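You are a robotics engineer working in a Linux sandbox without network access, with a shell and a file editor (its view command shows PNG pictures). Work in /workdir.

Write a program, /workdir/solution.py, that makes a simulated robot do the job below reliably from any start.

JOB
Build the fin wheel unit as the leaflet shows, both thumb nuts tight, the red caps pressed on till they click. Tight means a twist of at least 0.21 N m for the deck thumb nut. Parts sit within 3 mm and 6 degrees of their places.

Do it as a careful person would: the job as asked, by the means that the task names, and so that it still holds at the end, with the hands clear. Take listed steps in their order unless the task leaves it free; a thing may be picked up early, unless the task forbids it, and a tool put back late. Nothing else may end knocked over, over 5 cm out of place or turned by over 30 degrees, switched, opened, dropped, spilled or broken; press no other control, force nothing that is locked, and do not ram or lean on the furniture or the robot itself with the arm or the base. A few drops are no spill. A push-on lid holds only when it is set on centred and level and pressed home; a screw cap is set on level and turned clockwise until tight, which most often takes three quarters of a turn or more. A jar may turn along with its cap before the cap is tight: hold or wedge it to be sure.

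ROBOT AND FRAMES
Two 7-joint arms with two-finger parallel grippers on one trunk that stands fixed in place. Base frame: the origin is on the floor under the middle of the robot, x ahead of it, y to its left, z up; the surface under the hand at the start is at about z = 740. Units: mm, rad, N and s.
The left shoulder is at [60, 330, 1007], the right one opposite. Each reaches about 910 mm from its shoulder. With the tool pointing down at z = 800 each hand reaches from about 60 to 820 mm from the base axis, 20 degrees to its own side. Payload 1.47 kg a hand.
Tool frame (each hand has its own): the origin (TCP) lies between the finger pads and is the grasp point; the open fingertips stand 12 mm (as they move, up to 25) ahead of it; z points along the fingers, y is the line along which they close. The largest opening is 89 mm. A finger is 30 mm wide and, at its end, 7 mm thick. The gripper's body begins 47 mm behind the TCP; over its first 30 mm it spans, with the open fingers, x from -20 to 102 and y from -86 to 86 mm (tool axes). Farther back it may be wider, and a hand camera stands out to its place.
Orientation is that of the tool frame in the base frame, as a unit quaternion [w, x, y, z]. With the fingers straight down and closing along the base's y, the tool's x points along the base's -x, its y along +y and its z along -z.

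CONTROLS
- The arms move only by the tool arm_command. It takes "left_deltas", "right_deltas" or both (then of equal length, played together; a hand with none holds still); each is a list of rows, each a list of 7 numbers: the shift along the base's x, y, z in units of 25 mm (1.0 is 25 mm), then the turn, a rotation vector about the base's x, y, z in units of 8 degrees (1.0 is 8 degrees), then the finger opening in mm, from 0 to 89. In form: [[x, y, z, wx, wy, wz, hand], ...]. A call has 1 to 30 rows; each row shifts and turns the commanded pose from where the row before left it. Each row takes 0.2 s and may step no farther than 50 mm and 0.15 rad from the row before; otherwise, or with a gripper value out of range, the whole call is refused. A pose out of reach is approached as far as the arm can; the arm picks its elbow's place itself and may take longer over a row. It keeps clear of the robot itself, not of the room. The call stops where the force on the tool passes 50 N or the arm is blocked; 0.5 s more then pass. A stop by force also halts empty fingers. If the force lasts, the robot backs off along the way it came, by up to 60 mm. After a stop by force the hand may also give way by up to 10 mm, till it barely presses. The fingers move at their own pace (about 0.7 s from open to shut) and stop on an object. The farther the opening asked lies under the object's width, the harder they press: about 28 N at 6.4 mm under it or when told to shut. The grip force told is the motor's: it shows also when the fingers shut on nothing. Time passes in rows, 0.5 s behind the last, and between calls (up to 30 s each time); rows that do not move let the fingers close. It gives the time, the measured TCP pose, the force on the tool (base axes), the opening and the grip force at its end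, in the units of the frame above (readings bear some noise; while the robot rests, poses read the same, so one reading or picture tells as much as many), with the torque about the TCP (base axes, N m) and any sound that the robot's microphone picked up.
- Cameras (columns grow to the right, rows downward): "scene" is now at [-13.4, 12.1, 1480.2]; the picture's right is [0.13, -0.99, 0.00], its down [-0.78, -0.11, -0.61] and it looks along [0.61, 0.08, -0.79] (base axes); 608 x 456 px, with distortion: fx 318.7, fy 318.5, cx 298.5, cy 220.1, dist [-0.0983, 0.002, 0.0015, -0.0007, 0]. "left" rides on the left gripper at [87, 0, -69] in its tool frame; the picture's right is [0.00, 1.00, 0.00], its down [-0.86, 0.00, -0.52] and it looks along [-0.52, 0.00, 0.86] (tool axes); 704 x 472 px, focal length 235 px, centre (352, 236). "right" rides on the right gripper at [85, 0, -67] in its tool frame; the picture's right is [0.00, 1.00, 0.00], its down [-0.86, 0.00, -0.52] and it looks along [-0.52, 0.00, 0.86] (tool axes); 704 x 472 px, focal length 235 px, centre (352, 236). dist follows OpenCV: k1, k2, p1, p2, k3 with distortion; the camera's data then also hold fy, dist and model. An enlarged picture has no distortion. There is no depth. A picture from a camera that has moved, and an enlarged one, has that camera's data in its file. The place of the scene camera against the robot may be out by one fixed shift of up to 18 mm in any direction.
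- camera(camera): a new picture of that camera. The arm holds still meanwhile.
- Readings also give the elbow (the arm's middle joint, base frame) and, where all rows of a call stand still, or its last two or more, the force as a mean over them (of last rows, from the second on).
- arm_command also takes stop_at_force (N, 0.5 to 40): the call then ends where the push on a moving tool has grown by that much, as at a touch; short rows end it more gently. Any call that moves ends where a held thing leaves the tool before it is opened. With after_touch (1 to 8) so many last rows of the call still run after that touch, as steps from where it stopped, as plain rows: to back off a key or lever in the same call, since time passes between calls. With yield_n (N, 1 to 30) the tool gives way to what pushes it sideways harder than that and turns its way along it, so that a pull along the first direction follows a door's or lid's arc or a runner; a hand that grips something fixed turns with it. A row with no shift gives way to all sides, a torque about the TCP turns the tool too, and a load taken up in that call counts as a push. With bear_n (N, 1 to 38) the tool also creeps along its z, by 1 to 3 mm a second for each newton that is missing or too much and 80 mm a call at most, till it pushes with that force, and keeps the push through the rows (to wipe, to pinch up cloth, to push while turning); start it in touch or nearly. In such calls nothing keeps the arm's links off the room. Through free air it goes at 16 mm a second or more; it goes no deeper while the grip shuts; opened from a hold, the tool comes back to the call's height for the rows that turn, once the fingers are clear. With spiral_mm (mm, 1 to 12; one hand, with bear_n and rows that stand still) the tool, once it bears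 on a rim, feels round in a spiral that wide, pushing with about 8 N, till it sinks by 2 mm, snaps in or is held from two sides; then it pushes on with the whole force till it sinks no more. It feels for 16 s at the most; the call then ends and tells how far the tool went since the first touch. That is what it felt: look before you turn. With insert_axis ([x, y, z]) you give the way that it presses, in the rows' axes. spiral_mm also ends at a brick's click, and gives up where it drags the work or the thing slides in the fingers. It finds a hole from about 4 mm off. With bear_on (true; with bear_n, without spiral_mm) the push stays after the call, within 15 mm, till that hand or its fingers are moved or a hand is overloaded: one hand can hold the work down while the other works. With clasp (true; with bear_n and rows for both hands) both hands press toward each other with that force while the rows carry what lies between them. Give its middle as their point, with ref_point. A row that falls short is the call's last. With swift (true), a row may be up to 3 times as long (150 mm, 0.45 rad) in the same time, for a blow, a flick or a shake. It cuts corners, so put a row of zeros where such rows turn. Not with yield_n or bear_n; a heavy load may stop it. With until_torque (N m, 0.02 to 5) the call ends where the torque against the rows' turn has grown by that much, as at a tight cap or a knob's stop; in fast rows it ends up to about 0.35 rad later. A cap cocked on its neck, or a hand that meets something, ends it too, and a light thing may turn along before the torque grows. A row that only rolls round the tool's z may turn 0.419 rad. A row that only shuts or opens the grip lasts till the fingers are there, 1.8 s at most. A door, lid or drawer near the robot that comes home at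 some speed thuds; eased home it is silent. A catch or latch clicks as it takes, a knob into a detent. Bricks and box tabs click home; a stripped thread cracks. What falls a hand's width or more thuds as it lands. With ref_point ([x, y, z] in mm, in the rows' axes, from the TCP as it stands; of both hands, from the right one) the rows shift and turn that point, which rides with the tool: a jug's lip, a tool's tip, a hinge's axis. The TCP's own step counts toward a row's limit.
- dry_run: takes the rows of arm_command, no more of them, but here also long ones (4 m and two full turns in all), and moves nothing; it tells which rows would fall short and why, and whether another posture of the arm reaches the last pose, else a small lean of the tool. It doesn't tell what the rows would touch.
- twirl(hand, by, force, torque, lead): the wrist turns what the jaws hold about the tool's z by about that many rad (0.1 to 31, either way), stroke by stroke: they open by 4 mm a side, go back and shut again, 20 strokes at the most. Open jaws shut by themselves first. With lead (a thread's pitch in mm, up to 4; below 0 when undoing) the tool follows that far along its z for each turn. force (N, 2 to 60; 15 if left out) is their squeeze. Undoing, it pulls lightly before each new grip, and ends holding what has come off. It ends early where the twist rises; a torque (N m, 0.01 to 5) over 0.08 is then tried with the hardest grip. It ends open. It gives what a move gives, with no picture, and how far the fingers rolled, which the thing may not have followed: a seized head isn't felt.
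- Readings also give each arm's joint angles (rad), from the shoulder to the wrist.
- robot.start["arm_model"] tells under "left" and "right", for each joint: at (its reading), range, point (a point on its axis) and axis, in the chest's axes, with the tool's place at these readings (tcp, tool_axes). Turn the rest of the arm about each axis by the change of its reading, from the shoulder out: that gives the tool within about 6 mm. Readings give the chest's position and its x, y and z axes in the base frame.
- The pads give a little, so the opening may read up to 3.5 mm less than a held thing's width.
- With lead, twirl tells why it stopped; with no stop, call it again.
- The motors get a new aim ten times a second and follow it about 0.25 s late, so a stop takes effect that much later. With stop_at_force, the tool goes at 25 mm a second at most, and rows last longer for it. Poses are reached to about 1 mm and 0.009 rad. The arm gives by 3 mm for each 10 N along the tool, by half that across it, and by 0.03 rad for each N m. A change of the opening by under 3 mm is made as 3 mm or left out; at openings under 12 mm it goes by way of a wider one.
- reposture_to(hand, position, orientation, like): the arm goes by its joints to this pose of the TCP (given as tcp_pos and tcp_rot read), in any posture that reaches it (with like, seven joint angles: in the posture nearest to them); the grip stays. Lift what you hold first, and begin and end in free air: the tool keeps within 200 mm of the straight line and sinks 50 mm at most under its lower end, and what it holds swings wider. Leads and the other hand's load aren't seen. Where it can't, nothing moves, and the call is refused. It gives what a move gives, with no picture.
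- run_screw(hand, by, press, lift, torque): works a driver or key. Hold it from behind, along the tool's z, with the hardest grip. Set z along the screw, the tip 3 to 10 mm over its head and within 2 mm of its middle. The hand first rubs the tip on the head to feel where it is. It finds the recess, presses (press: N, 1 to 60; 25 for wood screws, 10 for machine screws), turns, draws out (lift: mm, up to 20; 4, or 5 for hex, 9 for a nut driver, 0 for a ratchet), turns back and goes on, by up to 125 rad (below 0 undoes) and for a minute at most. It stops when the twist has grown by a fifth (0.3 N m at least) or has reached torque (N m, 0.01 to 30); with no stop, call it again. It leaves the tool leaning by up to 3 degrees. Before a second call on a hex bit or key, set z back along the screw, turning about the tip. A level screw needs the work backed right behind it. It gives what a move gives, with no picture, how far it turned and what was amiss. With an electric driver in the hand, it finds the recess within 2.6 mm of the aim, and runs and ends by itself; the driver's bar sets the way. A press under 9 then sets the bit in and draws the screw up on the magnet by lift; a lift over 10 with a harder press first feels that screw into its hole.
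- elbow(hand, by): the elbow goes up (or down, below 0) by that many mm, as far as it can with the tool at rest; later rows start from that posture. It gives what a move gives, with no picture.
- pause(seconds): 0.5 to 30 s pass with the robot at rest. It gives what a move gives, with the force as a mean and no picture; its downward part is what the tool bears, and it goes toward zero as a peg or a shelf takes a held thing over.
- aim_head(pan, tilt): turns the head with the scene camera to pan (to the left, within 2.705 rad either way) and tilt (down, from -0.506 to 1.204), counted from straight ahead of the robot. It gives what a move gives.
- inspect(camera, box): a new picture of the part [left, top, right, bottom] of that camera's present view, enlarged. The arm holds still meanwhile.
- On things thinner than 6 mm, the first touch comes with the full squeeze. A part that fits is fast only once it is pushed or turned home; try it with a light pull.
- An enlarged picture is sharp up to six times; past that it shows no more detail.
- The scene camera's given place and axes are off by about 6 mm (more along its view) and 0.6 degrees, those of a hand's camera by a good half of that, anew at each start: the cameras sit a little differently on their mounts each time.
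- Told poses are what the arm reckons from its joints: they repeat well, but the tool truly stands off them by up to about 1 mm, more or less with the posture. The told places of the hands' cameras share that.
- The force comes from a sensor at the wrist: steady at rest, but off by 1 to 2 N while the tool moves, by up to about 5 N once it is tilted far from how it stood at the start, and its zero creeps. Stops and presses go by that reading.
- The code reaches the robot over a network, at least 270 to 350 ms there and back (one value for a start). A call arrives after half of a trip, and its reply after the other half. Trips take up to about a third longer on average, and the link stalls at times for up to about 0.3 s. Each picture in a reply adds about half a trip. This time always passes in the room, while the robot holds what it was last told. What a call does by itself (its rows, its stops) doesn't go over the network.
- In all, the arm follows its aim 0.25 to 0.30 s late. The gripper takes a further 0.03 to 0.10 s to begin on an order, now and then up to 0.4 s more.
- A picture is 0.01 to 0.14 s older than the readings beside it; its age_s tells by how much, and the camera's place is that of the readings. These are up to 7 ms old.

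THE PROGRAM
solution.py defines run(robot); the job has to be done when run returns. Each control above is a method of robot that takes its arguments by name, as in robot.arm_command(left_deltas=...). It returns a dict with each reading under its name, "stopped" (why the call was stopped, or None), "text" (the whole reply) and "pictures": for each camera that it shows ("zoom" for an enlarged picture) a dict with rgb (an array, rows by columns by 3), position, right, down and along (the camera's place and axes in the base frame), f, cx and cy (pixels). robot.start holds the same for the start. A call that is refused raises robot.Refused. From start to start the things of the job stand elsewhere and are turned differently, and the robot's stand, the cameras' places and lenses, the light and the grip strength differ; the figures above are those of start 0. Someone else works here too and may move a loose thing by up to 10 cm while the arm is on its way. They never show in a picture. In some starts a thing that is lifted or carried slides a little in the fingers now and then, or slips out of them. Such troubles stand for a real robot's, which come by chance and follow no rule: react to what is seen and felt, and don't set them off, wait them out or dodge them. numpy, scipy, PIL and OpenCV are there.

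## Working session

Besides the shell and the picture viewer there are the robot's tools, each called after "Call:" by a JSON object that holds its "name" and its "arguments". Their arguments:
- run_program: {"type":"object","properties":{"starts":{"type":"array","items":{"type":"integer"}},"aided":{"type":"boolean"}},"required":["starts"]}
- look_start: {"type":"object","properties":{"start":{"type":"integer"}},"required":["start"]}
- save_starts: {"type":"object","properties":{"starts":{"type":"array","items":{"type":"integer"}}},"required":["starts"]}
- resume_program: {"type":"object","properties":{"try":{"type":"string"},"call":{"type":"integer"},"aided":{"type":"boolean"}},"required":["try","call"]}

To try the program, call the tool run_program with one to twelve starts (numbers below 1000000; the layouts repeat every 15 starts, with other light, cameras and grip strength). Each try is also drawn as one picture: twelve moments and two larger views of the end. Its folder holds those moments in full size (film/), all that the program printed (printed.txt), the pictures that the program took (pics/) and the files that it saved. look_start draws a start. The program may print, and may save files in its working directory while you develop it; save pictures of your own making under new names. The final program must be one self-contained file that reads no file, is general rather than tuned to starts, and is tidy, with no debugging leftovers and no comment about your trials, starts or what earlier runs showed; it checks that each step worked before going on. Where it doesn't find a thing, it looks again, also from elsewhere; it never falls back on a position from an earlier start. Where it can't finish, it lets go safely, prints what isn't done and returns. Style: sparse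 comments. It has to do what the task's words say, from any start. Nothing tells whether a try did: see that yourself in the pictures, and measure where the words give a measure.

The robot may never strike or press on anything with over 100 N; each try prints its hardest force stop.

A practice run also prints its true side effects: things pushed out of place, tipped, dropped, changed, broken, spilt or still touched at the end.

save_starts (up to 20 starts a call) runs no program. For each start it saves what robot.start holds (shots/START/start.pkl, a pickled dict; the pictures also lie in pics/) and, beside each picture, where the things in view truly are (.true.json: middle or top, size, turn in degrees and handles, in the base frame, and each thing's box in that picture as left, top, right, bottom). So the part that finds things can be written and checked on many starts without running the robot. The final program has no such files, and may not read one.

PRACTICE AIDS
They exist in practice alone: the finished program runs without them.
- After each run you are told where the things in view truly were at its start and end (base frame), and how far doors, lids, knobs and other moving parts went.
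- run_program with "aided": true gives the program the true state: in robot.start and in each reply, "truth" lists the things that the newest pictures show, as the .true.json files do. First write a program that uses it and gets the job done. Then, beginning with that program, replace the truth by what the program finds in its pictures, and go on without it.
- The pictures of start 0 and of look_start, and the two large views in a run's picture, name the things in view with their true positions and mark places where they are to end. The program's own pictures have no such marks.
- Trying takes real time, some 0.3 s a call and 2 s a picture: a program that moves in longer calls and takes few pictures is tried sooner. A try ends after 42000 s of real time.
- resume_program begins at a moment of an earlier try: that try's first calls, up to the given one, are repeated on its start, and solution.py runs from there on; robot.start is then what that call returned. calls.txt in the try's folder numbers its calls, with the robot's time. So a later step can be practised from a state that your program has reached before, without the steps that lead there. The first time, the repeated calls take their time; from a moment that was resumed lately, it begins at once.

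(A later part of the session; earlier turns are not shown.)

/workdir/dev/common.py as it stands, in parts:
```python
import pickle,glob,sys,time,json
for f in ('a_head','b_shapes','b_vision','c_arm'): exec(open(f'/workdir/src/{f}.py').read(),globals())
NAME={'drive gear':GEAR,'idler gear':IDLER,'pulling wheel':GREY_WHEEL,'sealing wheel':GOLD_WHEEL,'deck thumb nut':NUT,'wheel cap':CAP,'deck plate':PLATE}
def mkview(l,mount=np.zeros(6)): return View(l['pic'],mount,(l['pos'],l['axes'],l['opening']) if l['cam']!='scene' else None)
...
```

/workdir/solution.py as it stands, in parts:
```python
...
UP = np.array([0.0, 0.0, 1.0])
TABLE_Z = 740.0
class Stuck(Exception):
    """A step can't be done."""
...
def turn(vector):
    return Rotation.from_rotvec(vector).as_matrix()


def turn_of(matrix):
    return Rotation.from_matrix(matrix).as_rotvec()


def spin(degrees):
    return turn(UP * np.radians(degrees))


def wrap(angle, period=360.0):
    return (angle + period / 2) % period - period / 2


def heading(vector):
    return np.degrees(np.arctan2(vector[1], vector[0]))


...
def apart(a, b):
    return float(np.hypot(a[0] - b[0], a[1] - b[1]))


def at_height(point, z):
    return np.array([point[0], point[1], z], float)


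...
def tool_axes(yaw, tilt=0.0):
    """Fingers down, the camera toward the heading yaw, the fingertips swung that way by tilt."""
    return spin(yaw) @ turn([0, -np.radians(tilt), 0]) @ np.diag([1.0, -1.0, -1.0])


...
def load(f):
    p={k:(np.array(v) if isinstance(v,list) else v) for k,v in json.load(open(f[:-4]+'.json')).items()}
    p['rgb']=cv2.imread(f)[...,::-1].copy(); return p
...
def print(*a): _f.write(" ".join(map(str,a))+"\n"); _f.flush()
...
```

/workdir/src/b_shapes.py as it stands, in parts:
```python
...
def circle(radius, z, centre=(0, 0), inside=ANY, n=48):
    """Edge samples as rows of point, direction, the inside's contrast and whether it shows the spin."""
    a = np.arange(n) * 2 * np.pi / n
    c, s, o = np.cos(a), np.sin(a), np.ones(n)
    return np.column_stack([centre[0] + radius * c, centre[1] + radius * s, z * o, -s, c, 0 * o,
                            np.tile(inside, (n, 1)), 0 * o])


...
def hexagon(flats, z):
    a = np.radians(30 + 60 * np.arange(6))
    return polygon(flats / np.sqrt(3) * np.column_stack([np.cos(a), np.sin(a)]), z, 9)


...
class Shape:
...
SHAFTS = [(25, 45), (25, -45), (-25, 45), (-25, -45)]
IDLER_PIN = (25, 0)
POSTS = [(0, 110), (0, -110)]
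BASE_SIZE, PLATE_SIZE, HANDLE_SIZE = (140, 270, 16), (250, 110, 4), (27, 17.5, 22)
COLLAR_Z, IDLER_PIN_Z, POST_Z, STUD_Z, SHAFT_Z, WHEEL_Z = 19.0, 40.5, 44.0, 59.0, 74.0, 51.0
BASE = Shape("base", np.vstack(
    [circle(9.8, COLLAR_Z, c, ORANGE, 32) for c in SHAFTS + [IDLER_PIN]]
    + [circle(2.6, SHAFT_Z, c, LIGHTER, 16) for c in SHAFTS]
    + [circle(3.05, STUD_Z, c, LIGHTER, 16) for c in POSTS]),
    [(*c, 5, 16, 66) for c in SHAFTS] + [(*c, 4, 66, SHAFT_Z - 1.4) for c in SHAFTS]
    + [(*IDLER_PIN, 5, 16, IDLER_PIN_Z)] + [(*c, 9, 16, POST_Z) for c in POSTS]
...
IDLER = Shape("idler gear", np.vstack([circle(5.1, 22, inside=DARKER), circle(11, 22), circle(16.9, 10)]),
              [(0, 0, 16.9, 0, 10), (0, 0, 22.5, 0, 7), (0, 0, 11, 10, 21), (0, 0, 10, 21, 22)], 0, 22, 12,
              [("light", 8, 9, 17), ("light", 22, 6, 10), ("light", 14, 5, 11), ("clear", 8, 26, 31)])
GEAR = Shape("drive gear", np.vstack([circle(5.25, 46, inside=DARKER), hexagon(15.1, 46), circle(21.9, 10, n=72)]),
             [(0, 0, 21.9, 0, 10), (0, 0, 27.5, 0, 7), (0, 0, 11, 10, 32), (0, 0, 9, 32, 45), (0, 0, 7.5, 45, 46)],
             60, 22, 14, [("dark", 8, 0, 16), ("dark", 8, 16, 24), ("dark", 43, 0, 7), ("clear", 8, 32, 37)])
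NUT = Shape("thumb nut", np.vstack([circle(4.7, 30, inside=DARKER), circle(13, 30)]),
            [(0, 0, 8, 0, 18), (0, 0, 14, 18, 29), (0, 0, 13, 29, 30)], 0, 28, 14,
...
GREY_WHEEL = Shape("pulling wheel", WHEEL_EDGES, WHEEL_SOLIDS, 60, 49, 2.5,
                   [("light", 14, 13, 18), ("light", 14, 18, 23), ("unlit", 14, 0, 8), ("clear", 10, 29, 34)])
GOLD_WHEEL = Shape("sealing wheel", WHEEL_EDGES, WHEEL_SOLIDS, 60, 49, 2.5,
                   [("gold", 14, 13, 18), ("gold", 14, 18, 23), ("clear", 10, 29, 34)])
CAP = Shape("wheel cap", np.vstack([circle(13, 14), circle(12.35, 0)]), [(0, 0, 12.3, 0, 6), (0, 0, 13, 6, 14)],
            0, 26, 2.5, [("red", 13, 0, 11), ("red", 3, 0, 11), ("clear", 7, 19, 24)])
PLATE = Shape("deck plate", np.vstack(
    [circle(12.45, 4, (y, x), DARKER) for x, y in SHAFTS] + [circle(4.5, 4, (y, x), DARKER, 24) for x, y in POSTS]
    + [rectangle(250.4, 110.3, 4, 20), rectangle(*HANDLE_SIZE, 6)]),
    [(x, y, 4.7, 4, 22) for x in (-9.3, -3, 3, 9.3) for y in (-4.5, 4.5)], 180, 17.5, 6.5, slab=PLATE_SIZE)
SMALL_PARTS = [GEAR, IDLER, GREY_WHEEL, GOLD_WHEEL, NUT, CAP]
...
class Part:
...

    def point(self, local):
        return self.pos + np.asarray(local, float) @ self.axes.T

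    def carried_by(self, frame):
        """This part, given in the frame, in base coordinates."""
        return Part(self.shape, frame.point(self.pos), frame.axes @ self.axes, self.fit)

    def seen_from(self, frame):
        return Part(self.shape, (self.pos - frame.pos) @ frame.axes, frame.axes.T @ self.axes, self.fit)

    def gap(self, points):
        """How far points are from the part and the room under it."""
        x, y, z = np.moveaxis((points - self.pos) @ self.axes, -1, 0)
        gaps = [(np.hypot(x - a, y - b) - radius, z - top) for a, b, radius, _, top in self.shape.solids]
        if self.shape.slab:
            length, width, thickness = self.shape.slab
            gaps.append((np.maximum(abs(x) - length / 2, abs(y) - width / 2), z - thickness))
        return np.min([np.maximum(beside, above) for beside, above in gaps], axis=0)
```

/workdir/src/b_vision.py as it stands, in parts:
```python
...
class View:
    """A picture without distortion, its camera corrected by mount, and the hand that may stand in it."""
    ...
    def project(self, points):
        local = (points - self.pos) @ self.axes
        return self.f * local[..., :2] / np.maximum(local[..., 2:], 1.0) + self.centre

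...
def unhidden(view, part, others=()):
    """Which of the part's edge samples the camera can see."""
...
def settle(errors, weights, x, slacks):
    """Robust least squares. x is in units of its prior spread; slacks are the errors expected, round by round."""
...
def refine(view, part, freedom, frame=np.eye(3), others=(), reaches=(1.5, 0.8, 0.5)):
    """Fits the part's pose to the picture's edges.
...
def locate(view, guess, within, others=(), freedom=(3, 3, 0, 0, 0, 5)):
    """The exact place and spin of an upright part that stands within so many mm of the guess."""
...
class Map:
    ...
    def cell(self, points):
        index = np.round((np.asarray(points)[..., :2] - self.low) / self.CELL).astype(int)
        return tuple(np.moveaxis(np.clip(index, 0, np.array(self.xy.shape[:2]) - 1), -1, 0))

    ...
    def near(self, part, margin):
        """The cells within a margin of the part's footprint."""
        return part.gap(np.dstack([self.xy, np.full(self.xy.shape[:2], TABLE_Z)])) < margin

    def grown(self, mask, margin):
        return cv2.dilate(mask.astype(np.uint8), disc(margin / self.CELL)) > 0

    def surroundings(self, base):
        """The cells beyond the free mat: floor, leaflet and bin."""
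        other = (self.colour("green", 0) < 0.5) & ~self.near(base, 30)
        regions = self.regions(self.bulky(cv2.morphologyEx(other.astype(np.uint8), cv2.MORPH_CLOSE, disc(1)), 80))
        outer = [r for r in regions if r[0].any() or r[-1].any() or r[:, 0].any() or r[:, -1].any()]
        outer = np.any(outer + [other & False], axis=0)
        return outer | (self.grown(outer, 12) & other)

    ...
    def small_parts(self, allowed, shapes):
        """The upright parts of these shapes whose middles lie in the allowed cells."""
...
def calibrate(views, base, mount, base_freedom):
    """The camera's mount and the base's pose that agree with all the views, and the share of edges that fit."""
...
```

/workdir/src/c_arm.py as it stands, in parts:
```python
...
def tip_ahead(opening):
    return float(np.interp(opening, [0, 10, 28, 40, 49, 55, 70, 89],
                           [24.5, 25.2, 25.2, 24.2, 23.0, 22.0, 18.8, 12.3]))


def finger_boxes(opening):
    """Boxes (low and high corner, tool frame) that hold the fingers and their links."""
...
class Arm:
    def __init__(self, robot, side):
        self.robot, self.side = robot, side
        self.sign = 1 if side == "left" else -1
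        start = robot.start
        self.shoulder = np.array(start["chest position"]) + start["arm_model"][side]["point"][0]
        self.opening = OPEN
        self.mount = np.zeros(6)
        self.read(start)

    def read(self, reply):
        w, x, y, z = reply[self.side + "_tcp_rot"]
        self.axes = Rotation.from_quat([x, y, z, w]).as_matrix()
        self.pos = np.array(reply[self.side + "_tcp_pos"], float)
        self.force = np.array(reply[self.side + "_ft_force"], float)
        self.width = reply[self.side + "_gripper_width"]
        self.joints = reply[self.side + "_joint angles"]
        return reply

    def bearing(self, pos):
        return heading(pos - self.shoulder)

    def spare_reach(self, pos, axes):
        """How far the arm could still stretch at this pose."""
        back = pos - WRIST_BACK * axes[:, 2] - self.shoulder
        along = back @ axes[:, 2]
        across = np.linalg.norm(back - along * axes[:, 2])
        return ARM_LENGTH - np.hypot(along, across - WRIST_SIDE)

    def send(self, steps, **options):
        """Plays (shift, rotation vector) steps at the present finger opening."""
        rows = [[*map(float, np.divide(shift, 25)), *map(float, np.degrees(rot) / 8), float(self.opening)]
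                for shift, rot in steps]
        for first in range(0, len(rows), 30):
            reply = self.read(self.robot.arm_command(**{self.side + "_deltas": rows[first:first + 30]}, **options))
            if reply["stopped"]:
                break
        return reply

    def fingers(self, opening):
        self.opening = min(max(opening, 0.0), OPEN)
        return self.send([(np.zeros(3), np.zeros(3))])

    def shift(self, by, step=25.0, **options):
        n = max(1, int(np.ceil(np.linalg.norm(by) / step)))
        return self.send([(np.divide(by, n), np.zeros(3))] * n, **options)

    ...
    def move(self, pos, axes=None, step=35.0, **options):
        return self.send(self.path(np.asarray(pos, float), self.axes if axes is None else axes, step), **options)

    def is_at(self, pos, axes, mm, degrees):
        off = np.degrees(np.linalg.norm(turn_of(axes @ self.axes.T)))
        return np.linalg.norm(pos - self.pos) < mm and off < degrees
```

View /workdir/pics/c.png

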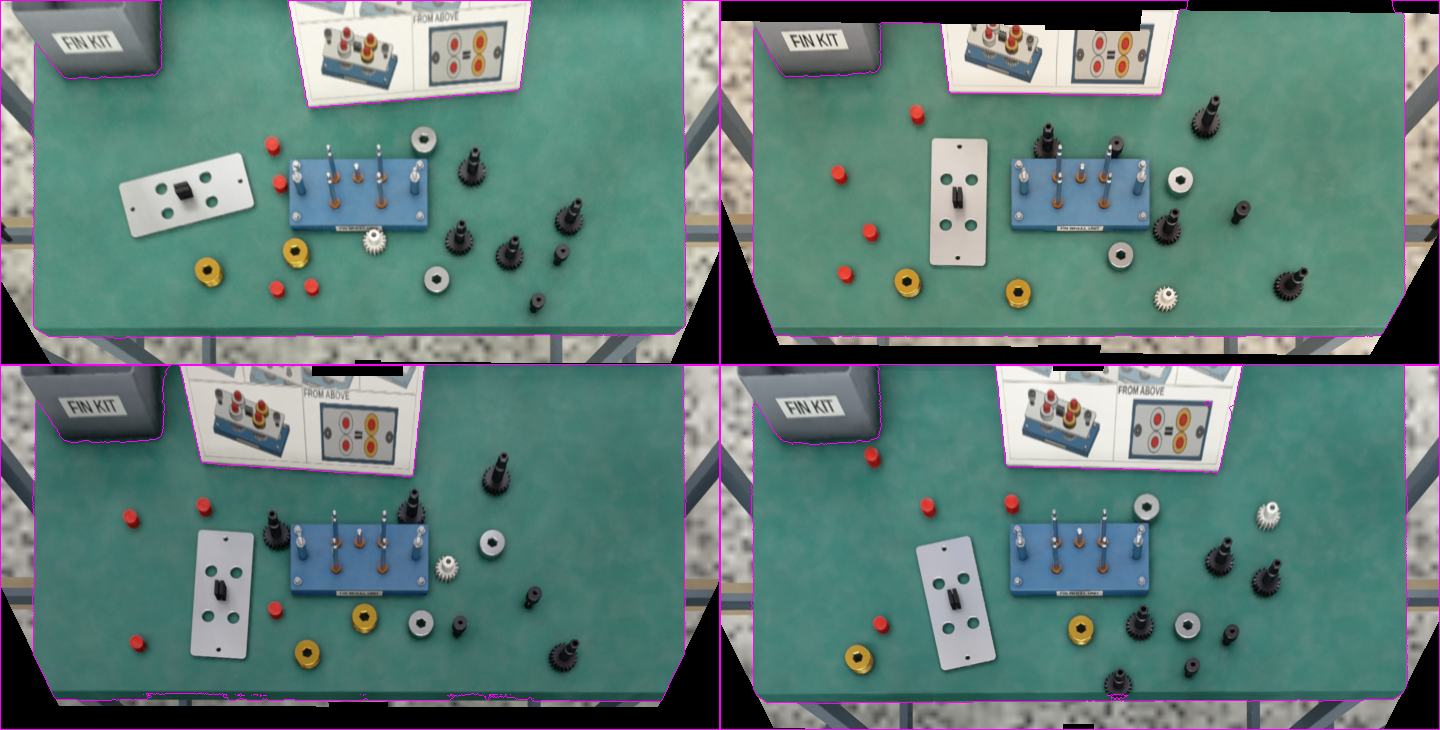

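```bash
cd /workdir && cat > src/d_plan.py <<'E'
# ---------------------------------------------------------------- planning grips

PLAY = 5.0
TILTS = (0, 6, 12, 18, 24, 30, 36, 42, 48)
CARRY_Z = TABLE_Z + 92
HAND_BODY = [((-22, -46, -80), (22, 46, -47)), ((22, -28, -110), (120, 28, -54)), ((-58, -50, -130), (58, 50, -77))]


def hand_points(opening):
    """Points on the hand's outside, in the tool frame."""
    points = []
    for k, (low, high) in enumerate(finger_boxes(opening) + HAND_BODY):
        step = 5 if k < 6 else 10
        grid = np.array(list(product(*(np.linspace(a, b, int((b - a) // step) + 2) for a, b in zip(low, high)))))
        points.append(grid[(np.isclose(grid, low) | np.isclose(grid, high)).sum(1) >= 1 + (k < 10)])
        points.append(grid[np.isclose(grid[:, 2], high[2])])
    return np.unique(np.vstack(points), axis=0)


def grip_pose(part, yaw, tilt):
    """The tool's pose on an upright part. A tilted hand takes it with the lower corner of its pads."""
    axes, corner = tool_axes(yaw, tilt), 8 * min(1, tilt / 25)
    height = part.shape.tips + (15 - corner) * np.sin(np.radians(tilt))
    return part.pos + UP * height - axes @ (-corner, 0, tip_ahead(part.shape.grip)), axes


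class Room:
    """What the hand has to keep clear of: things, and the walls that stand behind the free mat."""

    def __init__(self, things, table, walls):
        self.things, self.table = things, table
        self.wall_gap = cv2.distanceTransform((~walls).astype(np.uint8), cv2.DIST_L2, 5) * table.CELL

    def clearance(self, points, without=None):
        """The least gap for each row of a batch of point sets that differ in x and y only."""
        gaps = self.wall_gap[self.table.cell(points)].min(1) - 4
        for thing in self.things:
            low = points[:, points[0, :, 2] < thing.pos[2] + thing.shape.height + 12]
            if thing is not without and low.size and thing.gap(low[:, ::7]).min() < 40:
                gaps = np.minimum(gaps, thing.gap(low).min(1))
        return gaps

    def ease(self, arm, part, yaws, tilt):
        """How good it is to hold the part where it stands, for each yaw; -inf where it can't be done."""
        poses = [grip_pose(part, yaw, tilt) for yaw in yaws]
        lift = UP * max(CARRY_Z - part.pos[2], 0)
        spare = np.array([min(arm.spare_reach(p, a), arm.spare_reach(p + lift, a)) for p, a in poses])
        roll = abs(wrap(np.asarray(yaws) - arm.bearing(part.pos)))
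        fine = (spare > 6) & (roll < 130)
        scores = np.full(len(yaws), -np.inf)
        if fine.any():
            hand = hand_points(part.shape.grip + 2 * PLAY)
            gap = self.clearance(np.array([p + hand @ a.T for (p, a), ok in zip(poses, fine) if ok]), part)
            scores[fine] = np.where(gap > 1.0, -12 / (np.clip(gap, 0, 12) + 1), -np.inf)
        return scores - 0.008 * roll - 12 / np.clip(spare, 1, 40)


@dataclass
class Grip:
    arm: Arm
    tilt: float
    yaw: float
    turned: float     # by how much the part is turned on its way
    score: float


def plan_grip(room, arms, part, seat, tilts=TILTS, match_spin=True):
    """The best way to take the part and to set it on the seat, or None."""
    period = part.shape.period if match_spin else 0
    yaws = part.yaw + np.array([0, 180]) if part.shape is PLATE else np.arange(-180, 180, 4.0)
    turns = seat.yaw - part.yaw + np.arange(0, 360, period) if period else np.arange(0, 360, 4.0)
    best = None
    for arm, tilt in product(arms, tilts):
        if best and best.score > -2.5 - 0.07 * tilt:
            continue
        taking = room.ease(arm, part, yaws, tilt)
        if not np.isfinite(taking).any():
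            continue
        ends, index = np.unique(np.round(wrap(yaws[:, None] + turns), 3), return_inverse=True)
        setting = room.ease(arm, seat, ends, tilt)[index.reshape(len(yaws), -1)]
        scores = taking[:, None] + setting - 0.07 * tilt
        i, j = np.unravel_index(scores.argmax(), scores.shape)
        if np.isfinite(scores[i, j]) and (best is None or scores[i, j] > best.score):
            best = Grip(arm, tilt, yaws[i], wrap(turns[j]), scores[i, j])
    return best
E
cat > src/e_job.py <<'E'
# ---------------------------------------------------------------- the job

INSIDE_X = 650.0
CAP_Z = 65.0
STEPS = ([(IDLER, IDLER_PIN, COLLAR_Z)] + [(GEAR, c, COLLAR_Z) for c in SHAFTS] + [(PLATE, (0, 0), POST_Z)]
         + [(NUT, c, POST_Z + PLATE_SIZE[2]) for c in POSTS]
         + [(GREY_WHEEL, c, WHEEL_Z) for c in SHAFTS if c[1] > 0]
         + [(GOLD_WHEEL, c, WHEEL_Z) for c in SHAFTS if c[1] < 0] + [(CAP, c, CAP_Z) for c in SHAFTS])


class Retry(Exception):
    """Things are not as they were seen."""


class Job:
    def __init__(self, robot):
        self.robot = robot
        self.arms = [Arm(robot, "left"), Arm(robot, "right")]
        self.head_mount = np.zeros(6)
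        self.base = self.table = self.outside = None
        self.built, self.loose = [], []

    # ---- looking

    def zoom(self, camera, box):
        reply = self.robot.inspect(camera=camera, box=[int(round(b)) for b in box])
        dbg_truth(reply)  #dbg
        return reply["pictures"]["zoom"]

    def look(self, arm, middle, radius):
        """An enlarged picture of a ball round a point, from the hand's camera."""
        pos, axes = arm.camera()
        local = (middle - pos) @ axes
        lens = self.robot.start["pictures"][arm.side]
        size = np.array(lens["rgb"].shape[1::-1])
        depth = max(local[2], 30.0)
        half = size / 2 * np.clip(2.2 * radius * lens["f"] * np.linalg.norm(local) / depth ** 2 / size[1], 0.3, 0.98)
        centre = np.clip(lens["f"] * local[:2] / depth + (lens["cx"], lens["cy"]), half, size - half)
        return View(self.zoom(arm.side, [*(centre - half), *(centre + half)]), arm.mount, (arm.pos, arm.axes, arm.width))

    def head_views(self, points, half=(112, 84)):
        lens = self.robot.aim_head(pan=0.0, tilt=0.85)
        wide = View(self.robot.camera(camera="scene")["pictures"]["scene"], self.head_mount)
        centres = np.clip(wide.project(np.array(points, float)), half, wide.size - half)
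        return [View(self.zoom("scene", [*(c - half), *(c + half)]), self.head_mount) for c in centres]

    def find_base(self):
        views = self.head_views([(650, y, TABLE_Z) for y in (0, 300, -300)])
        self.base = Map(views, (400, -500), (950, 500)).base()
        if not self.base:
            raise Stuck("the base is not in sight")
        for arm in self.arms:
            self.use(arm)
            seen = []
            for roll, more in ((0, 0), (75, 0), (0, 25), (-75, 0)):
                arm.move(*arm.viewpoint(self.base.point(35 * UP), roll, more))
                seen.append(self.look(arm, self.base.point(35 * UP), 95))
            arm.mount, arm.base, good = calibrate(seen, self.base, arm.mount, (50, 50, 0.7, 10))
            dbg('cal', arm.side, arm.mount, arm.base.pos, round(arm.base.yaw, 2), good)  #dbg
            if good < 3:
                raise Stuck("the base's pins can't be made out")
            self.base = arm.base
        self.head_mount = calibrate(views[:1], self.base, self.head_mount, (0, 0, 0, 0))[0]

    def needed(self):
        return {shape for shape, _, _ in STEPS[len(self.built):]}

    def survey(self):
        self.use(None)
        middle = self.base.pos[:2]
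        views = self.head_views([(650, middle[1] + y, TABLE_Z) for y in (0, 380, -380)])
        table = self.table = Map(views, middle - (330, 720), middle + (400, 720))
        self.outside = table.surroundings(self.base)
        free = ~table.grown(self.outside, 8) & ~table.near(self.base, 4)
        plate = table.plate(~self.outside & ~table.near(self.base, 0)) if PLATE in self.needed() else None
        if plate:
            free &= ~table.near(plate, 10)
        self.loose = table.small_parts(free, [s for s in SMALL_PARTS if s in self.needed()]) + [plate] * bool(plate)
        dbg('survey', [(p.shape.name[:5], *map(int, p.pos[:2])) for p in self.loose])  #dbg

    def fixtures(self, base):
        return [base] + [part.carried_by(base) for part in self.built]

    def room(self):
        behind = self.table.xy[..., 0] > self.base.pos[0] + 90
        return Room(self.fixtures(self.base) + self.loose, self.table, self.outside & behind)

    def sight_unit(self, arm, view, held=()):
        """The base as this picture shows it."""
        edges = BASE.edges[BASE.edges[:, 2] > POST_Z * any(p.shape is PLATE for p in self.built)]
        guess = Part(Shape("unit", edges, BASE.solids), arm.base.pos, arm.base.axes)
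        others = self.fixtures(arm.base)[1:] + list(held)
        found = refine(view, guess, (1, 1, 0.3, 0, 0, 0.2), others=others, reaches=(2, 1, 0.6))
        dbg('  unit', found.pos - guess.pos, round(found.yaw - guess.yaw, 2), round(found.fit, 2), unhidden(view, guess, others).sum())  #dbg
        dbg_pic(view, [found, *held], others)  #dbg
        return Part(BASE, found.pos, found.axes) if found.fit > 0.4 else arm.base

    def sight_part(self, arm, guess, within):
        """The loose part that stands near the guess; its neighbours are placed anew too."""
        view = self.look(arm, guess.point(UP * guess.shape.height / 2), 60 + guess.shape.radius)
        others = self.fixtures(arm.base)
        found = locate(view, Part(guess.shape, at_height(guess.pos, TABLE_Z), guess.axes), within, others)
        dbg('  sight', found.shape.name, found.pos, round(found.yaw, 1), round(found.fit, 2), dbg_true(found))  #dbg
        if found.fit < 0.45:
            dbg_pic(view, [found], others)  #dbg
            raise Retry(f"no {guess.shape.name} there")
        guess.pos, guess.axes = found.pos, found.axes
        for other in self.loose:
            if other is not guess and within > 5 and other.gap(guess.pos) < 70:
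                better = locate(view, other, within, others)
                if better.fit > 0.6:
                    other.pos, other.axes = better.pos, better.axes

    # ---- moving

    def use(self, chosen):
        """Parks the arms but the chosen one."""
        for arm in self.arms:
            pos, axes = np.array([400.0, arm.sign * 610, 960]), tool_axes(arm.sign * 40)
            if arm is not chosen and not arm.is_at(pos, axes, 20, 10):
                self.travel(arm, pos, axes)

    def travel(self, arm, pos, axes):
        """Goes to a pose at carrying height, turning only well in front of the leaflet."""
        if apart(arm.pos, pos) > 40 or not arm.is_at(arm.pos, axes, 1, 40):
            for p, a in ((arm.pos, arm.axes), (pos, axes)):
                if p[0] > INSIDE_X + 10:
                    arm.move([INSIDE_X, p[1], p[2]], a)
        arm.move(pos, axes)

    def rise(self, arm):
        lowest = (arm.pos + hand_points(arm.width) @ arm.axes.T)[:, 2].min()
        if arm.held:
            lowest = min(lowest, arm.held.carried_by(arm).pos[2])
        if lowest < CARRY_Z - 2:
            arm.shift(UP * (CARRY_Z - lowest), step=15)

    def take(self, part, seat, grip, tilts):
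        arm = grip.arm
        self.use(arm)
        arm.opening = part.shape.grip + 2 * PLAY
        pos, axes = grip_pose(part, grip.yaw, grip.tilt)
        self.travel(arm, pos + UP * (CARRY_Z - TABLE_Z), axes)
        self.sight_part(arm, part, 11)
        grip = plan_grip(self.room(), [arm], part, seat, tilts)
        if not grip:
            raise Retry("no room for the hand")
        dbg('  grip', arm.side, grip.tilt, round(grip.yaw), round(grip.turned), round(grip.score, 1))  #dbg
        pos, axes = grip_pose(part, grip.yaw, grip.tilt)
        self.travel(arm, pos + UP * (CARRY_Z - TABLE_Z), axes)
        above = UP * (part.shape.height - part.shape.tips + 8)
        arm.move(pos + above, axes, step=8, stop_at_force=8)
        self.sight_part(arm, part, 3)
        pos, axes = grip_pose(part, grip.yaw, grip.tilt)
        arm.settle(pos + above, axes)
        if arm.move(pos, axes, step=3, stop_at_force=6)["stopped"]:
            raise Retry("the fingers met something")
        arm.fingers(0)
        dbg('  shut', arm.width, arm.pos - pos, arm.force)  #dbg
        if not -4.5 < arm.width - part.shape.grip < 2:
            arm.fingers(part.shape.grip + 2 * PLAY)
            raise Retry("the grip missed")
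        arm.held = part.seen_from(arm)
        arm.held.pos[1] -= arm.held.point(UP * part.shape.height / 2)[1]
        self.loose.remove(part)
        self.rise(arm)
        return grip

    def sight_held(self, arm, view):
        guess = arm.held.carried_by(arm)
        frame = spin(heading(arm.axes[:, 1]) + 90)
        found = refine(view, guess, (1, 0.5, 0.7, 0, 0.3, 3 * (guess.shape.period > 0)), frame, reaches=(2, 1, 0.5))
        free = refine(view, found, (5, 0.5, 5, 1, 8, 3 * (guess.shape.period > 0)), frame, reaches=(2, 1, 0.5))
        for p in (found, free): dbg('  held', (p.pos - guess.pos) @ frame, np.degrees(turn_of(p.axes @ guess.axes.T)) @ frame, round(p.fit, 2))  #dbg
        arm.held = found.seen_from(arm)
        return found

    def pose_for(self, arm, part):
        """The tool's pose that has the held part in this pose."""
        axes = part.axes @ arm.held.axes.T
        return part.pos - axes @ arm.held.pos, axes

    def bring(self, arm, grip, start_yaw, place):
        """Carries the held part over its place in the unit, and gives its seat as seen from there."""
        def seat_on(base):
            return Part(place.shape, base.point(place.pos), spin(start_yaw + grip.turned))
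        seat = seat_on(arm.base)
        pos, axes = self.pose_for(arm, seat)
        self.travel(arm, pos + UP * (CARRY_Z - seat.pos[2]), axes)
        view = self.look(arm, at_height(seat.pos, CARRY_Z - 25), 85)
        held = self.sight_held(arm, view)
        return seat_on(self.sight_unit(arm, view, [held]))

    def short_of(self, arm, seat):
        return arm.held.carried_by(arm).pos[2] - seat.pos[2]

    def insert(self, arm, seat, entry):
        pos, axes = self.pose_for(arm, seat)
        arm.settle(pos + UP * (TABLE_Z + entry + 4 - seat.pos[2]), axes)
        zero = arm.force
        for attempt in range(6):
            reply = arm.shift(-UP * (self.short_of(arm, seat) + 4), step=2, stop_at_force=8 + 2 * attempt)
            dbg('  push', round(self.short_of(arm, seat), 1), (arm.pos - pos)[:2], arm.force - zero, arm.torque, reply['stopped'])  #dbg
            if self.short_of(arm, seat) < 1.5:
                return
            axis = arm.held.carried_by(arm).pos - arm.pos
            arm.send([(np.zeros(3), UP * np.radians(a)) for a in (3, 3, -3, -3, -3, -3, 3, 3)], ref_point=list(axis))
        dbg('  NOT IN')  #dbg

    def let_go(self, arm):
        part = arm.held.carried_by(arm)
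        arm.held = None
        arm.fingers(part.shape.grip + 2 * PLAY)
        return part

    def tighten(self, arm):
        arm.held = None
        for _ in range(3):
            reply = arm.read(self.robot.twirl(hand=arm.side, by=31, force=15, torque=0.35, lead=1.25))
            dbg('  twirl', arm.pos, reply['stopped'], reply['text'][:300])  #dbg
            if reply["stopped"]:
                break
        arm.opening = arm.width

    def press(self, arm, seat):
        reply = arm.shift(-UP * 12, step=1, stop_at_force=30)
        dbg('  press', round(self.short_of(arm, seat), 1), arm.force, reply['text'][:200], reply['text'][-200:])  #dbg

    def stage(self, part, seat, tilts):
        """Sets the part down where an arm that can fit it can take it."""
        room = self.room()
        spots = [Part(part.shape, np.array([x, y, TABLE_Z], float), part.axes)
                 for x in range(460, 581, 20) for y in range(-300, 301, 20)]
        gaps = [min(t.gap(s.pos) for t in room.things if t is not part) for s in spots]
        for k in np.argsort([0.1 * abs(s.pos[1]) - min(g, 70) for s, g in zip(spots, gaps)])[:25]:
            spot = spots[k]
            grip = plan_grip(room, self.arms, part, spot, match_spin=False)
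            if grip and plan_grip(room, self.arms, spot, seat, tilts, match_spin=False):
                break
        else:
            raise Stuck(f"no hand can bring the {part.shape.name}")
        arm = grip.arm
        grip = self.take(part, spot, grip, TILTS)
        spot.axes = spin(part.yaw + grip.turned)
        pos, axes = self.pose_for(arm, spot)
        self.travel(arm, pos + UP * (CARRY_Z - TABLE_Z), axes)
        arm.move(pos + 10 * UP, axes, step=8, stop_at_force=6)
        arm.move(pos - 3 * UP, axes, step=1, stop_at_force=4)
        dbg('  staged', self.short_of(arm, spot), arm.force)  #dbg
        self.let_go(arm)
        self.rise(arm)
        self.loose.append(spot)

    def fit_next(self):
        shape, centre, height = STEPS[len(self.built)]
        place = Part(shape, at_height(centre, height), spin(90 if shape is PLATE else 0))
        tilts = (0,) if shape is NUT else TILTS
        parts = [p for p in self.loose if p.shape is shape]
        if not parts:
            raise Retry(f"no {shape.name} in sight")
        seat, room = place.carried_by(self.base), self.room()
        plans = [(plan_grip(room, self.arms, p, seat, tilts, shape is PLATE), p) for p in parts]
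        plans = [(g, p) for g, p in plans if g]
        if not plans:
            return self.stage(parts[0], seat, tilts)
        grip, part = max(plans, key=lambda plan: plan[0].score + 10 * plan[1].fit)
        arm = grip.arm
        dbg('STEP', len(self.built), shape.name, arm.side, grip.tilt, round(grip.yaw), round(grip.turned), round(grip.score, 1))  #dbg
        seat = place.carried_by(arm.base)
        if shape in (GREY_WHEEL, GOLD_WHEEL):
            self.use(arm)
            seat.axes = self.sight_gear(arm, seat).axes
        grip = self.take(part, seat, grip, tilts)
        seat = self.bring(arm, grip, part.yaw, place)
        self.insert(arm, seat, {IDLER: IDLER_PIN_Z, NUT: STUD_Z}.get(shape, SHAFT_Z)) if shape not in (NUT, CAP) else None
        if shape in (NUT, CAP):
            pos, axes = self.pose_for(arm, seat)
            arm.settle(pos + UP * 15, axes)
            zero = arm.force
            reply = arm.shift(-UP * 20, step=1, stop_at_force=5)
            dbg('  set', round(self.short_of(arm, seat), 1), (arm.pos - pos)[:2], arm.force - zero, reply['stopped'])  #dbg
        if shape is NUT:
            self.tighten(arm)
        else:
            if shape is CAP:
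                self.press(arm, seat)
            self.let_go(arm)
        self.rise(arm)
        view = self.look(arm, seat.point(UP * 10), 70)
        base = self.sight_unit(arm, view, [seat])
        seat.pos = base.point(place.pos)
        found = refine(view, seat, (0.3, 0.3, 5, 0, 0, 3 * (shape.period > 0)), others=self.fixtures(base)[1:], reaches=(3, 2, 1, 0.5))
        dbg('  placed', found.pos - seat.pos, round(found.fit, 2), dbg_true(found))  #dbg
        self.built.append(place)

    def sight_gear(self, arm, seat):
        """The drive gear under a wheel's seat, with the spin of its hexagon."""
        gear = Part(GEAR_TOP, seat.pos - UP * (WHEEL_Z - COLLAR_Z))
        self.travel(arm, *arm.viewpoint(seat.pos, 0, 10))
        view = self.look(arm, seat.pos, 45)
        found = locate(view, gear, 1.5, [arm.base], freedom=(1, 1, 0.5, 0, 0, 5))
        dbg('  gear', found.pos - gear.pos, round(found.yaw, 1), round(found.fit, 2), dbg_true(Part(GEAR, found.pos, found.axes)))  #dbg
        dbg_pic(view, [found], [arm.base])  #dbg
        return found

    def build(self):
        for arm in self.arms:
            arm.move([470, arm.sign * 380, 1000], tool_axes(arm.sign * 100))
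        self.use(None)
        self.find_base()
        self.survey()
        failures = 0
        while len(self.built) < len(STEPS):
            try:
                self.fit_next()
            except Retry as trouble:
                dbg('RETRY', trouble)  #dbg
                failures += 1
                if failures > 4:
                    raise Stuck(trouble)
                for arm in self.arms:
                    arm.held = None
                    self.rise(arm)
                self.survey()
        self.use(None)


def run(robot):
    job = Job(robot)
    try:
        job.build()
    except Stuck as reason:
        print("Not done:", reason)
E
python3 - <<'E'
s=open('/workdir/src/c_arm.py').read()
s=s.replace('''        self.mount = np.zeros(6)
        self.read(start)
''','''        self.mount = np.zeros(6)
        self.base = self.held = None     # the base as this arm reckons it; the held part in the tool frame
        self.read(start)
        self.lens = (start["pictures"][side]["position"] - self.pos) @ self.axes
        self.lens_axes = self.axes.T @ np.column_stack([start["pictures"][side][k] for k in ("right", "down", "along")])
''')
s=s.replace('''        self.width = reply''','''        self.torque = np.array(reply[self.side + "_ft_torque"], float)
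        self.width = reply''')
s=s.replace('''    def bearing(self, pos):''','''    def point(self, local):
        return self.pos + self.axes @ local

    def camera(self):
        return self.point(self.lens + self.lens_axes @ self.mount[:3]), self.axes @ self.lens_axes

    def viewpoint(self, target, roll=0.0, more_tilt=0.0):
        """A pose in reach and clear of the table from which the camera sees the target."""
        for tilt in range(5, 60, 3):
            axes = tool_axes(self.bearing(target), tilt + more_tilt) @ spin(roll)
            pos = target - axes @ (self.lens + 200 * turn([0, np.radians(-20), 0]) @ UP)
            pos[2] = max(pos[2], TABLE_Z + 130)
            if self.spare_reach(pos, axes) > 15:
                break
        return pos, axes

    def bearing(self, pos):''')
s=s.replace('''            if reply["stopped"]:
                break
        return reply''','''            if reply["stopped"]:
                if 'stop_at_force' not in options or 'left' in reply['stopped']: dbg('  STOP', reply['stopped'], self.pos)  #dbg
                break
        return reply''')
s=s.replace('''    def is_at(''','''    def settle(self, pos, axes):
        """Goes to a pose close by, exactly."""
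        for _ in range(4):
            self.move(pos, axes, step=10)
            if self.is_at(pos, axes, 0.45, 0.35):
                break
        dbg('  settle', _, self.pos - pos, np.degrees(turn_of(self.axes @ axes.T)))  #dbg

    def is_at(''')
open('/workdir/src/c_arm.py','w').write(s)
s=open('/workdir/src/b_shapes.py').read()
s=s.replace('''NUT = Shape(''','''GEAR_TOP = Shape("gear's top", hexagon(15.1, 46), GEAR.solids, 60)
NUT = Shape(''')
open('/workdir/src/b_shapes.py','w').write(s)
E
cat > dev/dbg.py <<'E'
np.set_printoptions(precision=2, suppress=True, linewidth=200)
_log = open("dbg.txt", "w"); _truth = {}; _pics = []
def dbg(*a):
    _log.write(" ".join(map(str, a)) + "\n"); _log.flush()
def dbg_truth(reply):
    t = reply.get('truth')
    if t: _truth['t'] = t
def dbg_true(p):
    n = {'thumb nut': 'deck thumb nut'}.get(p.shape.name, p.shape.name)
    c = [t for t in _truth.get('t', []) if t['name'] == n]
    if not c: return ''
    t = min(c, key=lambda t: np.linalg.norm(p.point(UP * p.shape.height / 2) - t['centre']))
    return f"| true {np.array(t['centre']) - p.point(UP * p.shape.height / 2)} dyaw {wrap(t['yaw'] - p.yaw, p.shape.period or 1e-9):.1f} tilt {t['tilt']} z {t['foot_top_z']}"
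def dbg_pic(view, parts, others=()):
    im = (255 * (np.clip(view.image, 0, 255)[..., ::-1] / 255.) ** .6).astype('u1').copy()
    for p in parts:
        for u in view.project(p.point(p.shape.edges[unhidden(view, p, [o for o in others if o is not p]), :3])):
            cv2.circle(im, (int(u[0] * 16), int(u[1] * 16)), 10, (0, 0, 255) if p.shape.name != 'wheel cap' else (255, 255, 0), -1, cv2.LINE_AA, 4)
    _pics.append(1); cv2.imwrite(f"v{len(_pics):03d}.jpg", im); dbg('  pic', len(_pics))
E
cat > dev/build.py <<'E'
import sys,glob
final='final' in sys.argv
parts=[open(f).read().rstrip('\n') for f in sorted(glob.glob('/workdir/src/*.py'))]
if not final: parts.insert(1,open('/workdir/dev/dbg.py').read())
s='\n\n\n'.join(p.lstrip('\n') for p in parts)+'\n'
if final: s=''.join(l for l in s.splitlines(True) if '#dbg' not in l)
for a in sys.argv[1:]:
    if a.endswith('.py'): s+=open(a).read()
open('/workdir/solution.py','w').write(s); compile(s,'s','exec'); print(len(s.splitlines()),'lines')
E
sed -i "s/for f in ('a_head','b_shapes','b_vision','c_arm'): exec(open(f'\/workdir\/src\/{f}.py').read(),globals())/for f in sorted(glob.glob('\/workdir\/src\/*.py')): exec(compile(open(f).read(),f,'exec'),globals())\ndef dbg(*a): pass\ndbg_pic=dbg_true=dbg_truth=dbg/" dev/common.py; head -4 dev/common.py; python3 dev/build.py
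cat > dev/t9.py <<'E'
exec(open('/workdir/dev/common.py').read())
class R: pass
cal=pickle.load(open('dev/cal.pkl','rb'))
for f,C in list(cal.items())[:int(sys.argv[1])]:
    r=R(); r.start=pickle.load(open('shots/%s/start.pkl'%f.split('start')[1].split('/')[0],'rb')); job=Job(r)
    L=pickle.load(open(f,'rb')); t0=time.time()
    tiles=[mkview(l,C['scene'][0]) for l in L if l['tag']=='tile']; tiles=[tiles[1],tiles[0],tiles[2]]
    job.use=lambda a:0; job.head_views=lambda *a:tiles; job.base=Part(BASE,*C['scene'][1:]); job.survey(); s=f[5:16]
    for shape,c,h in STEPS:
        place=Part(shape,at_height(c,h),spin(90 if shape is PLATE else 0)); room=job.room(); seat=place.carried_by(job.base)
        P=[p for p in job.loose if p.shape is shape]
        pl=[(plan_grip(room,job.arms,p,seat,(0,) if shape is NUT else TILTS),p) for p in P]; ok=[x for x in pl if x[0]]
        if ok: g,p=max(ok,key=lambda x:x[0].score); s+=f' {g.arm.side[0]}{g.tilt}/{g.score:.0f}'
        else: p=P[0] if P else None; s+=f' STAGE-{shape.name[:3]}'
        if p: job.loose.remove(p)
        job.built.append(place)
    print(s,round(time.time()-t0))
E
python3 dev/t9.py 10
```

```text
import pickle,glob,sys,time,json
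for f in sorted(glob.glob('/workdir/src/*.py')): exec(compile(open(f).read(),f,'exec'),globals())
def dbg(*a): pass
dbg_pic=dbg_true=dbg_truth=dbg
1113 lines
007_start0/ l0/-3 l0/-4 l6/-4 r18/-4 r6/-3 l0/-4 l0/-3 r0/-3 l0/-3 l24/-7 l6/-3 l0/-3 l0/-4 l0/-5 l6/-5 l0/-6 8
007_start1/ r0/-3 r6/-4 r0/-4 r18/-4 r18/-5 l24/-5 r0/-3 STAGE-thu r6/-3 r0/-4 r0/-3 r6/-4 l12/-5 l24/-6 l6/-5 l24/-6 8
007_start2/ r6/-4 r12/-4 r18/-5 l0/-4 r30/-5 l0/-4 l0/-4 r0/-2 l0/-4 r0/-4 r0/-4 r6/-4 l6/-5 l12/-5 l6/-5 l6/-5 8
008_start11 r6/-3 l6/-4 r6/-4 r6/-3 r0/-3 l0/-4 l0/-2 r0/-2 l6/-4 r30/-14 r0/-4 l0/-4 l6/-5 l12/-5 l18/-7 l48/-8 6
008_start13 r6/-3 l6/-4 r6/-4 r6/-3 r0/-3 l0/-4 l0/-2 STAGE-thu l6/-4 r0/-4 r0/-4 r0/-3 l6/-5 r6/-5 l0/-4 STAGE-whe 8
008_start3/ r18/-4 l12/-4 r18/-4 r18/-4 r6/-3 l0/-3 l0/-3 STAGE-thu l0/-3 l0/-3 l0/-3 STAGE-sea l0/-4 l0/-5 l0/-4 l36/-7 8
008_start4/ l0/-3 l18/-4 r12/-4 r12/-4 r0/-3 l0/-3 STAGE-thu r0/-2 l6/-4 STAGE-pul l6/-4 r6/-4 l0/-4 l6/-5 l0/-5 l48/-8 7
008_start5/ r6/-3 r6/-4 r0/-4 r0/-3 r0/-3 l12/-4 l0/-2 STAGE-thu r6/-4 r0/-3 r0/-3 l12/-5 r6/-5 r0/-5 l0/-4 l30/-7 8
008_start7/ r0/-3 r6/-4 r0/-4 r0/-3 r12/-4 l24/-5 STAGE-thu STAGE-thu r0/-3 r0/-3 r0/-4 r0/-3 r6/-5 l24/-6 l6/-5 l48/-10 8
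008_start8/ l0/-3 l6/-4 r12/-4 r24/-4 l30/-5 l0/-3 l0/-3 r0/-3 l0/-3 l24/-9 l6/-3 l0/-3 l0/-4 l0/-5 l0/-4 l6/-5 7
```

Call:
{"name": "run_program", "arguments": {"starts": [0], "aided": true}}

```text
start 0: the program ran to its end; ended at 374 s after 201 calls; force stops 0; side effects: none; picture: runs/009_start0/film.png
truly, at the start (base frame, mm): drive gear middle [586.0, -98.0, 763.0], turned 96.0 degrees; pulling wheel middle [780.0, -29.0, 747.0], turned 52.0 degrees; drive gear middle [625.0, -315.0, 763.0], turned 164.0 degrees; sealing wheel middle [561.0, 224.0, 747.0], turned -47.0 degrees; drive gear middle [556.0, -197.0, 763.0], turned -78.0 degrees; pulling wheel middle [505.0, -53.0, 747.0], turned 84.0 degrees; drive gear middle [723.0, -124.0, 763.0], turned -127.0 degrees; sealing wheel middle [525.0, 395.0, 747.0], turned -43.0 degrees; idler gear middle [585.0, 69.0, 751.0], turned -159.0 degrees; deck plate middle [680.0, 441.0, 751.0], turned -75.0 degrees; wheel cap middle [494.0, 193.0, 747.0], turned -60.0 degrees; wheel cap middle [490.0, 261.0, 747.0], turned -4.0 degrees; wheel cap middle [698.0, 254.0, 747.0], turned -116.0 degrees; wheel cap middle [774.0, 269.0, 747.0], turned -161.0 degrees; deck thumb nut middle [454.0, -246.0, 755.0], turned -140.0 degrees; deck thumb nut middle [547.0, -293.0, 755.0], turned -42.0 degrees
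truly, at the end (base frame, mm): drive gear middle [700.0, 145.0, 783.0], turned 122.0 degrees; pulling wheel middle [780.0, -29.0, 747.0], turned 52.0 degrees; drive gear middle [650.0, 144.0, 783.0], turned 178.0 degrees; sealing wheel middle [561.0, 224.0, 747.0], turned -47.0 degrees; drive gear middle [700.0, 54.0, 783.0], turned -53.0 degrees; pulling wheel middle [505.0, -53.0, 747.0], turned 84.0 degrees; drive gear middle [650.0, 55.0, 783.0], turned -120.0 degrees; sealing wheel middle [525.0, 395.0, 747.0], turned -43.0 degrees; idler gear middle [700.0, 100.0, 771.0], turned 148.0 degrees; deck plate middle [680.0, 441.0, 751.0], turned -75.0 degrees; wheel cap middle [494.0, 193.0, 747.0], turned -60.0 degrees; wheel cap middle [490.0, 261.0, 747.0], turned -4.0 degrees; wheel cap middle [698.0, 254.0, 747.0], turned -116.0 degrees; wheel cap middle [774.0, 269.0, 747.0], turned -161.0 degrees; deck thumb nut middle [454.0, -246.0, 755.0], turned -140.0 degrees; deck thumb nut middle [547.0, -293.0, 755.0], turned -42.0 degrees
Not done: no deck plate there
```

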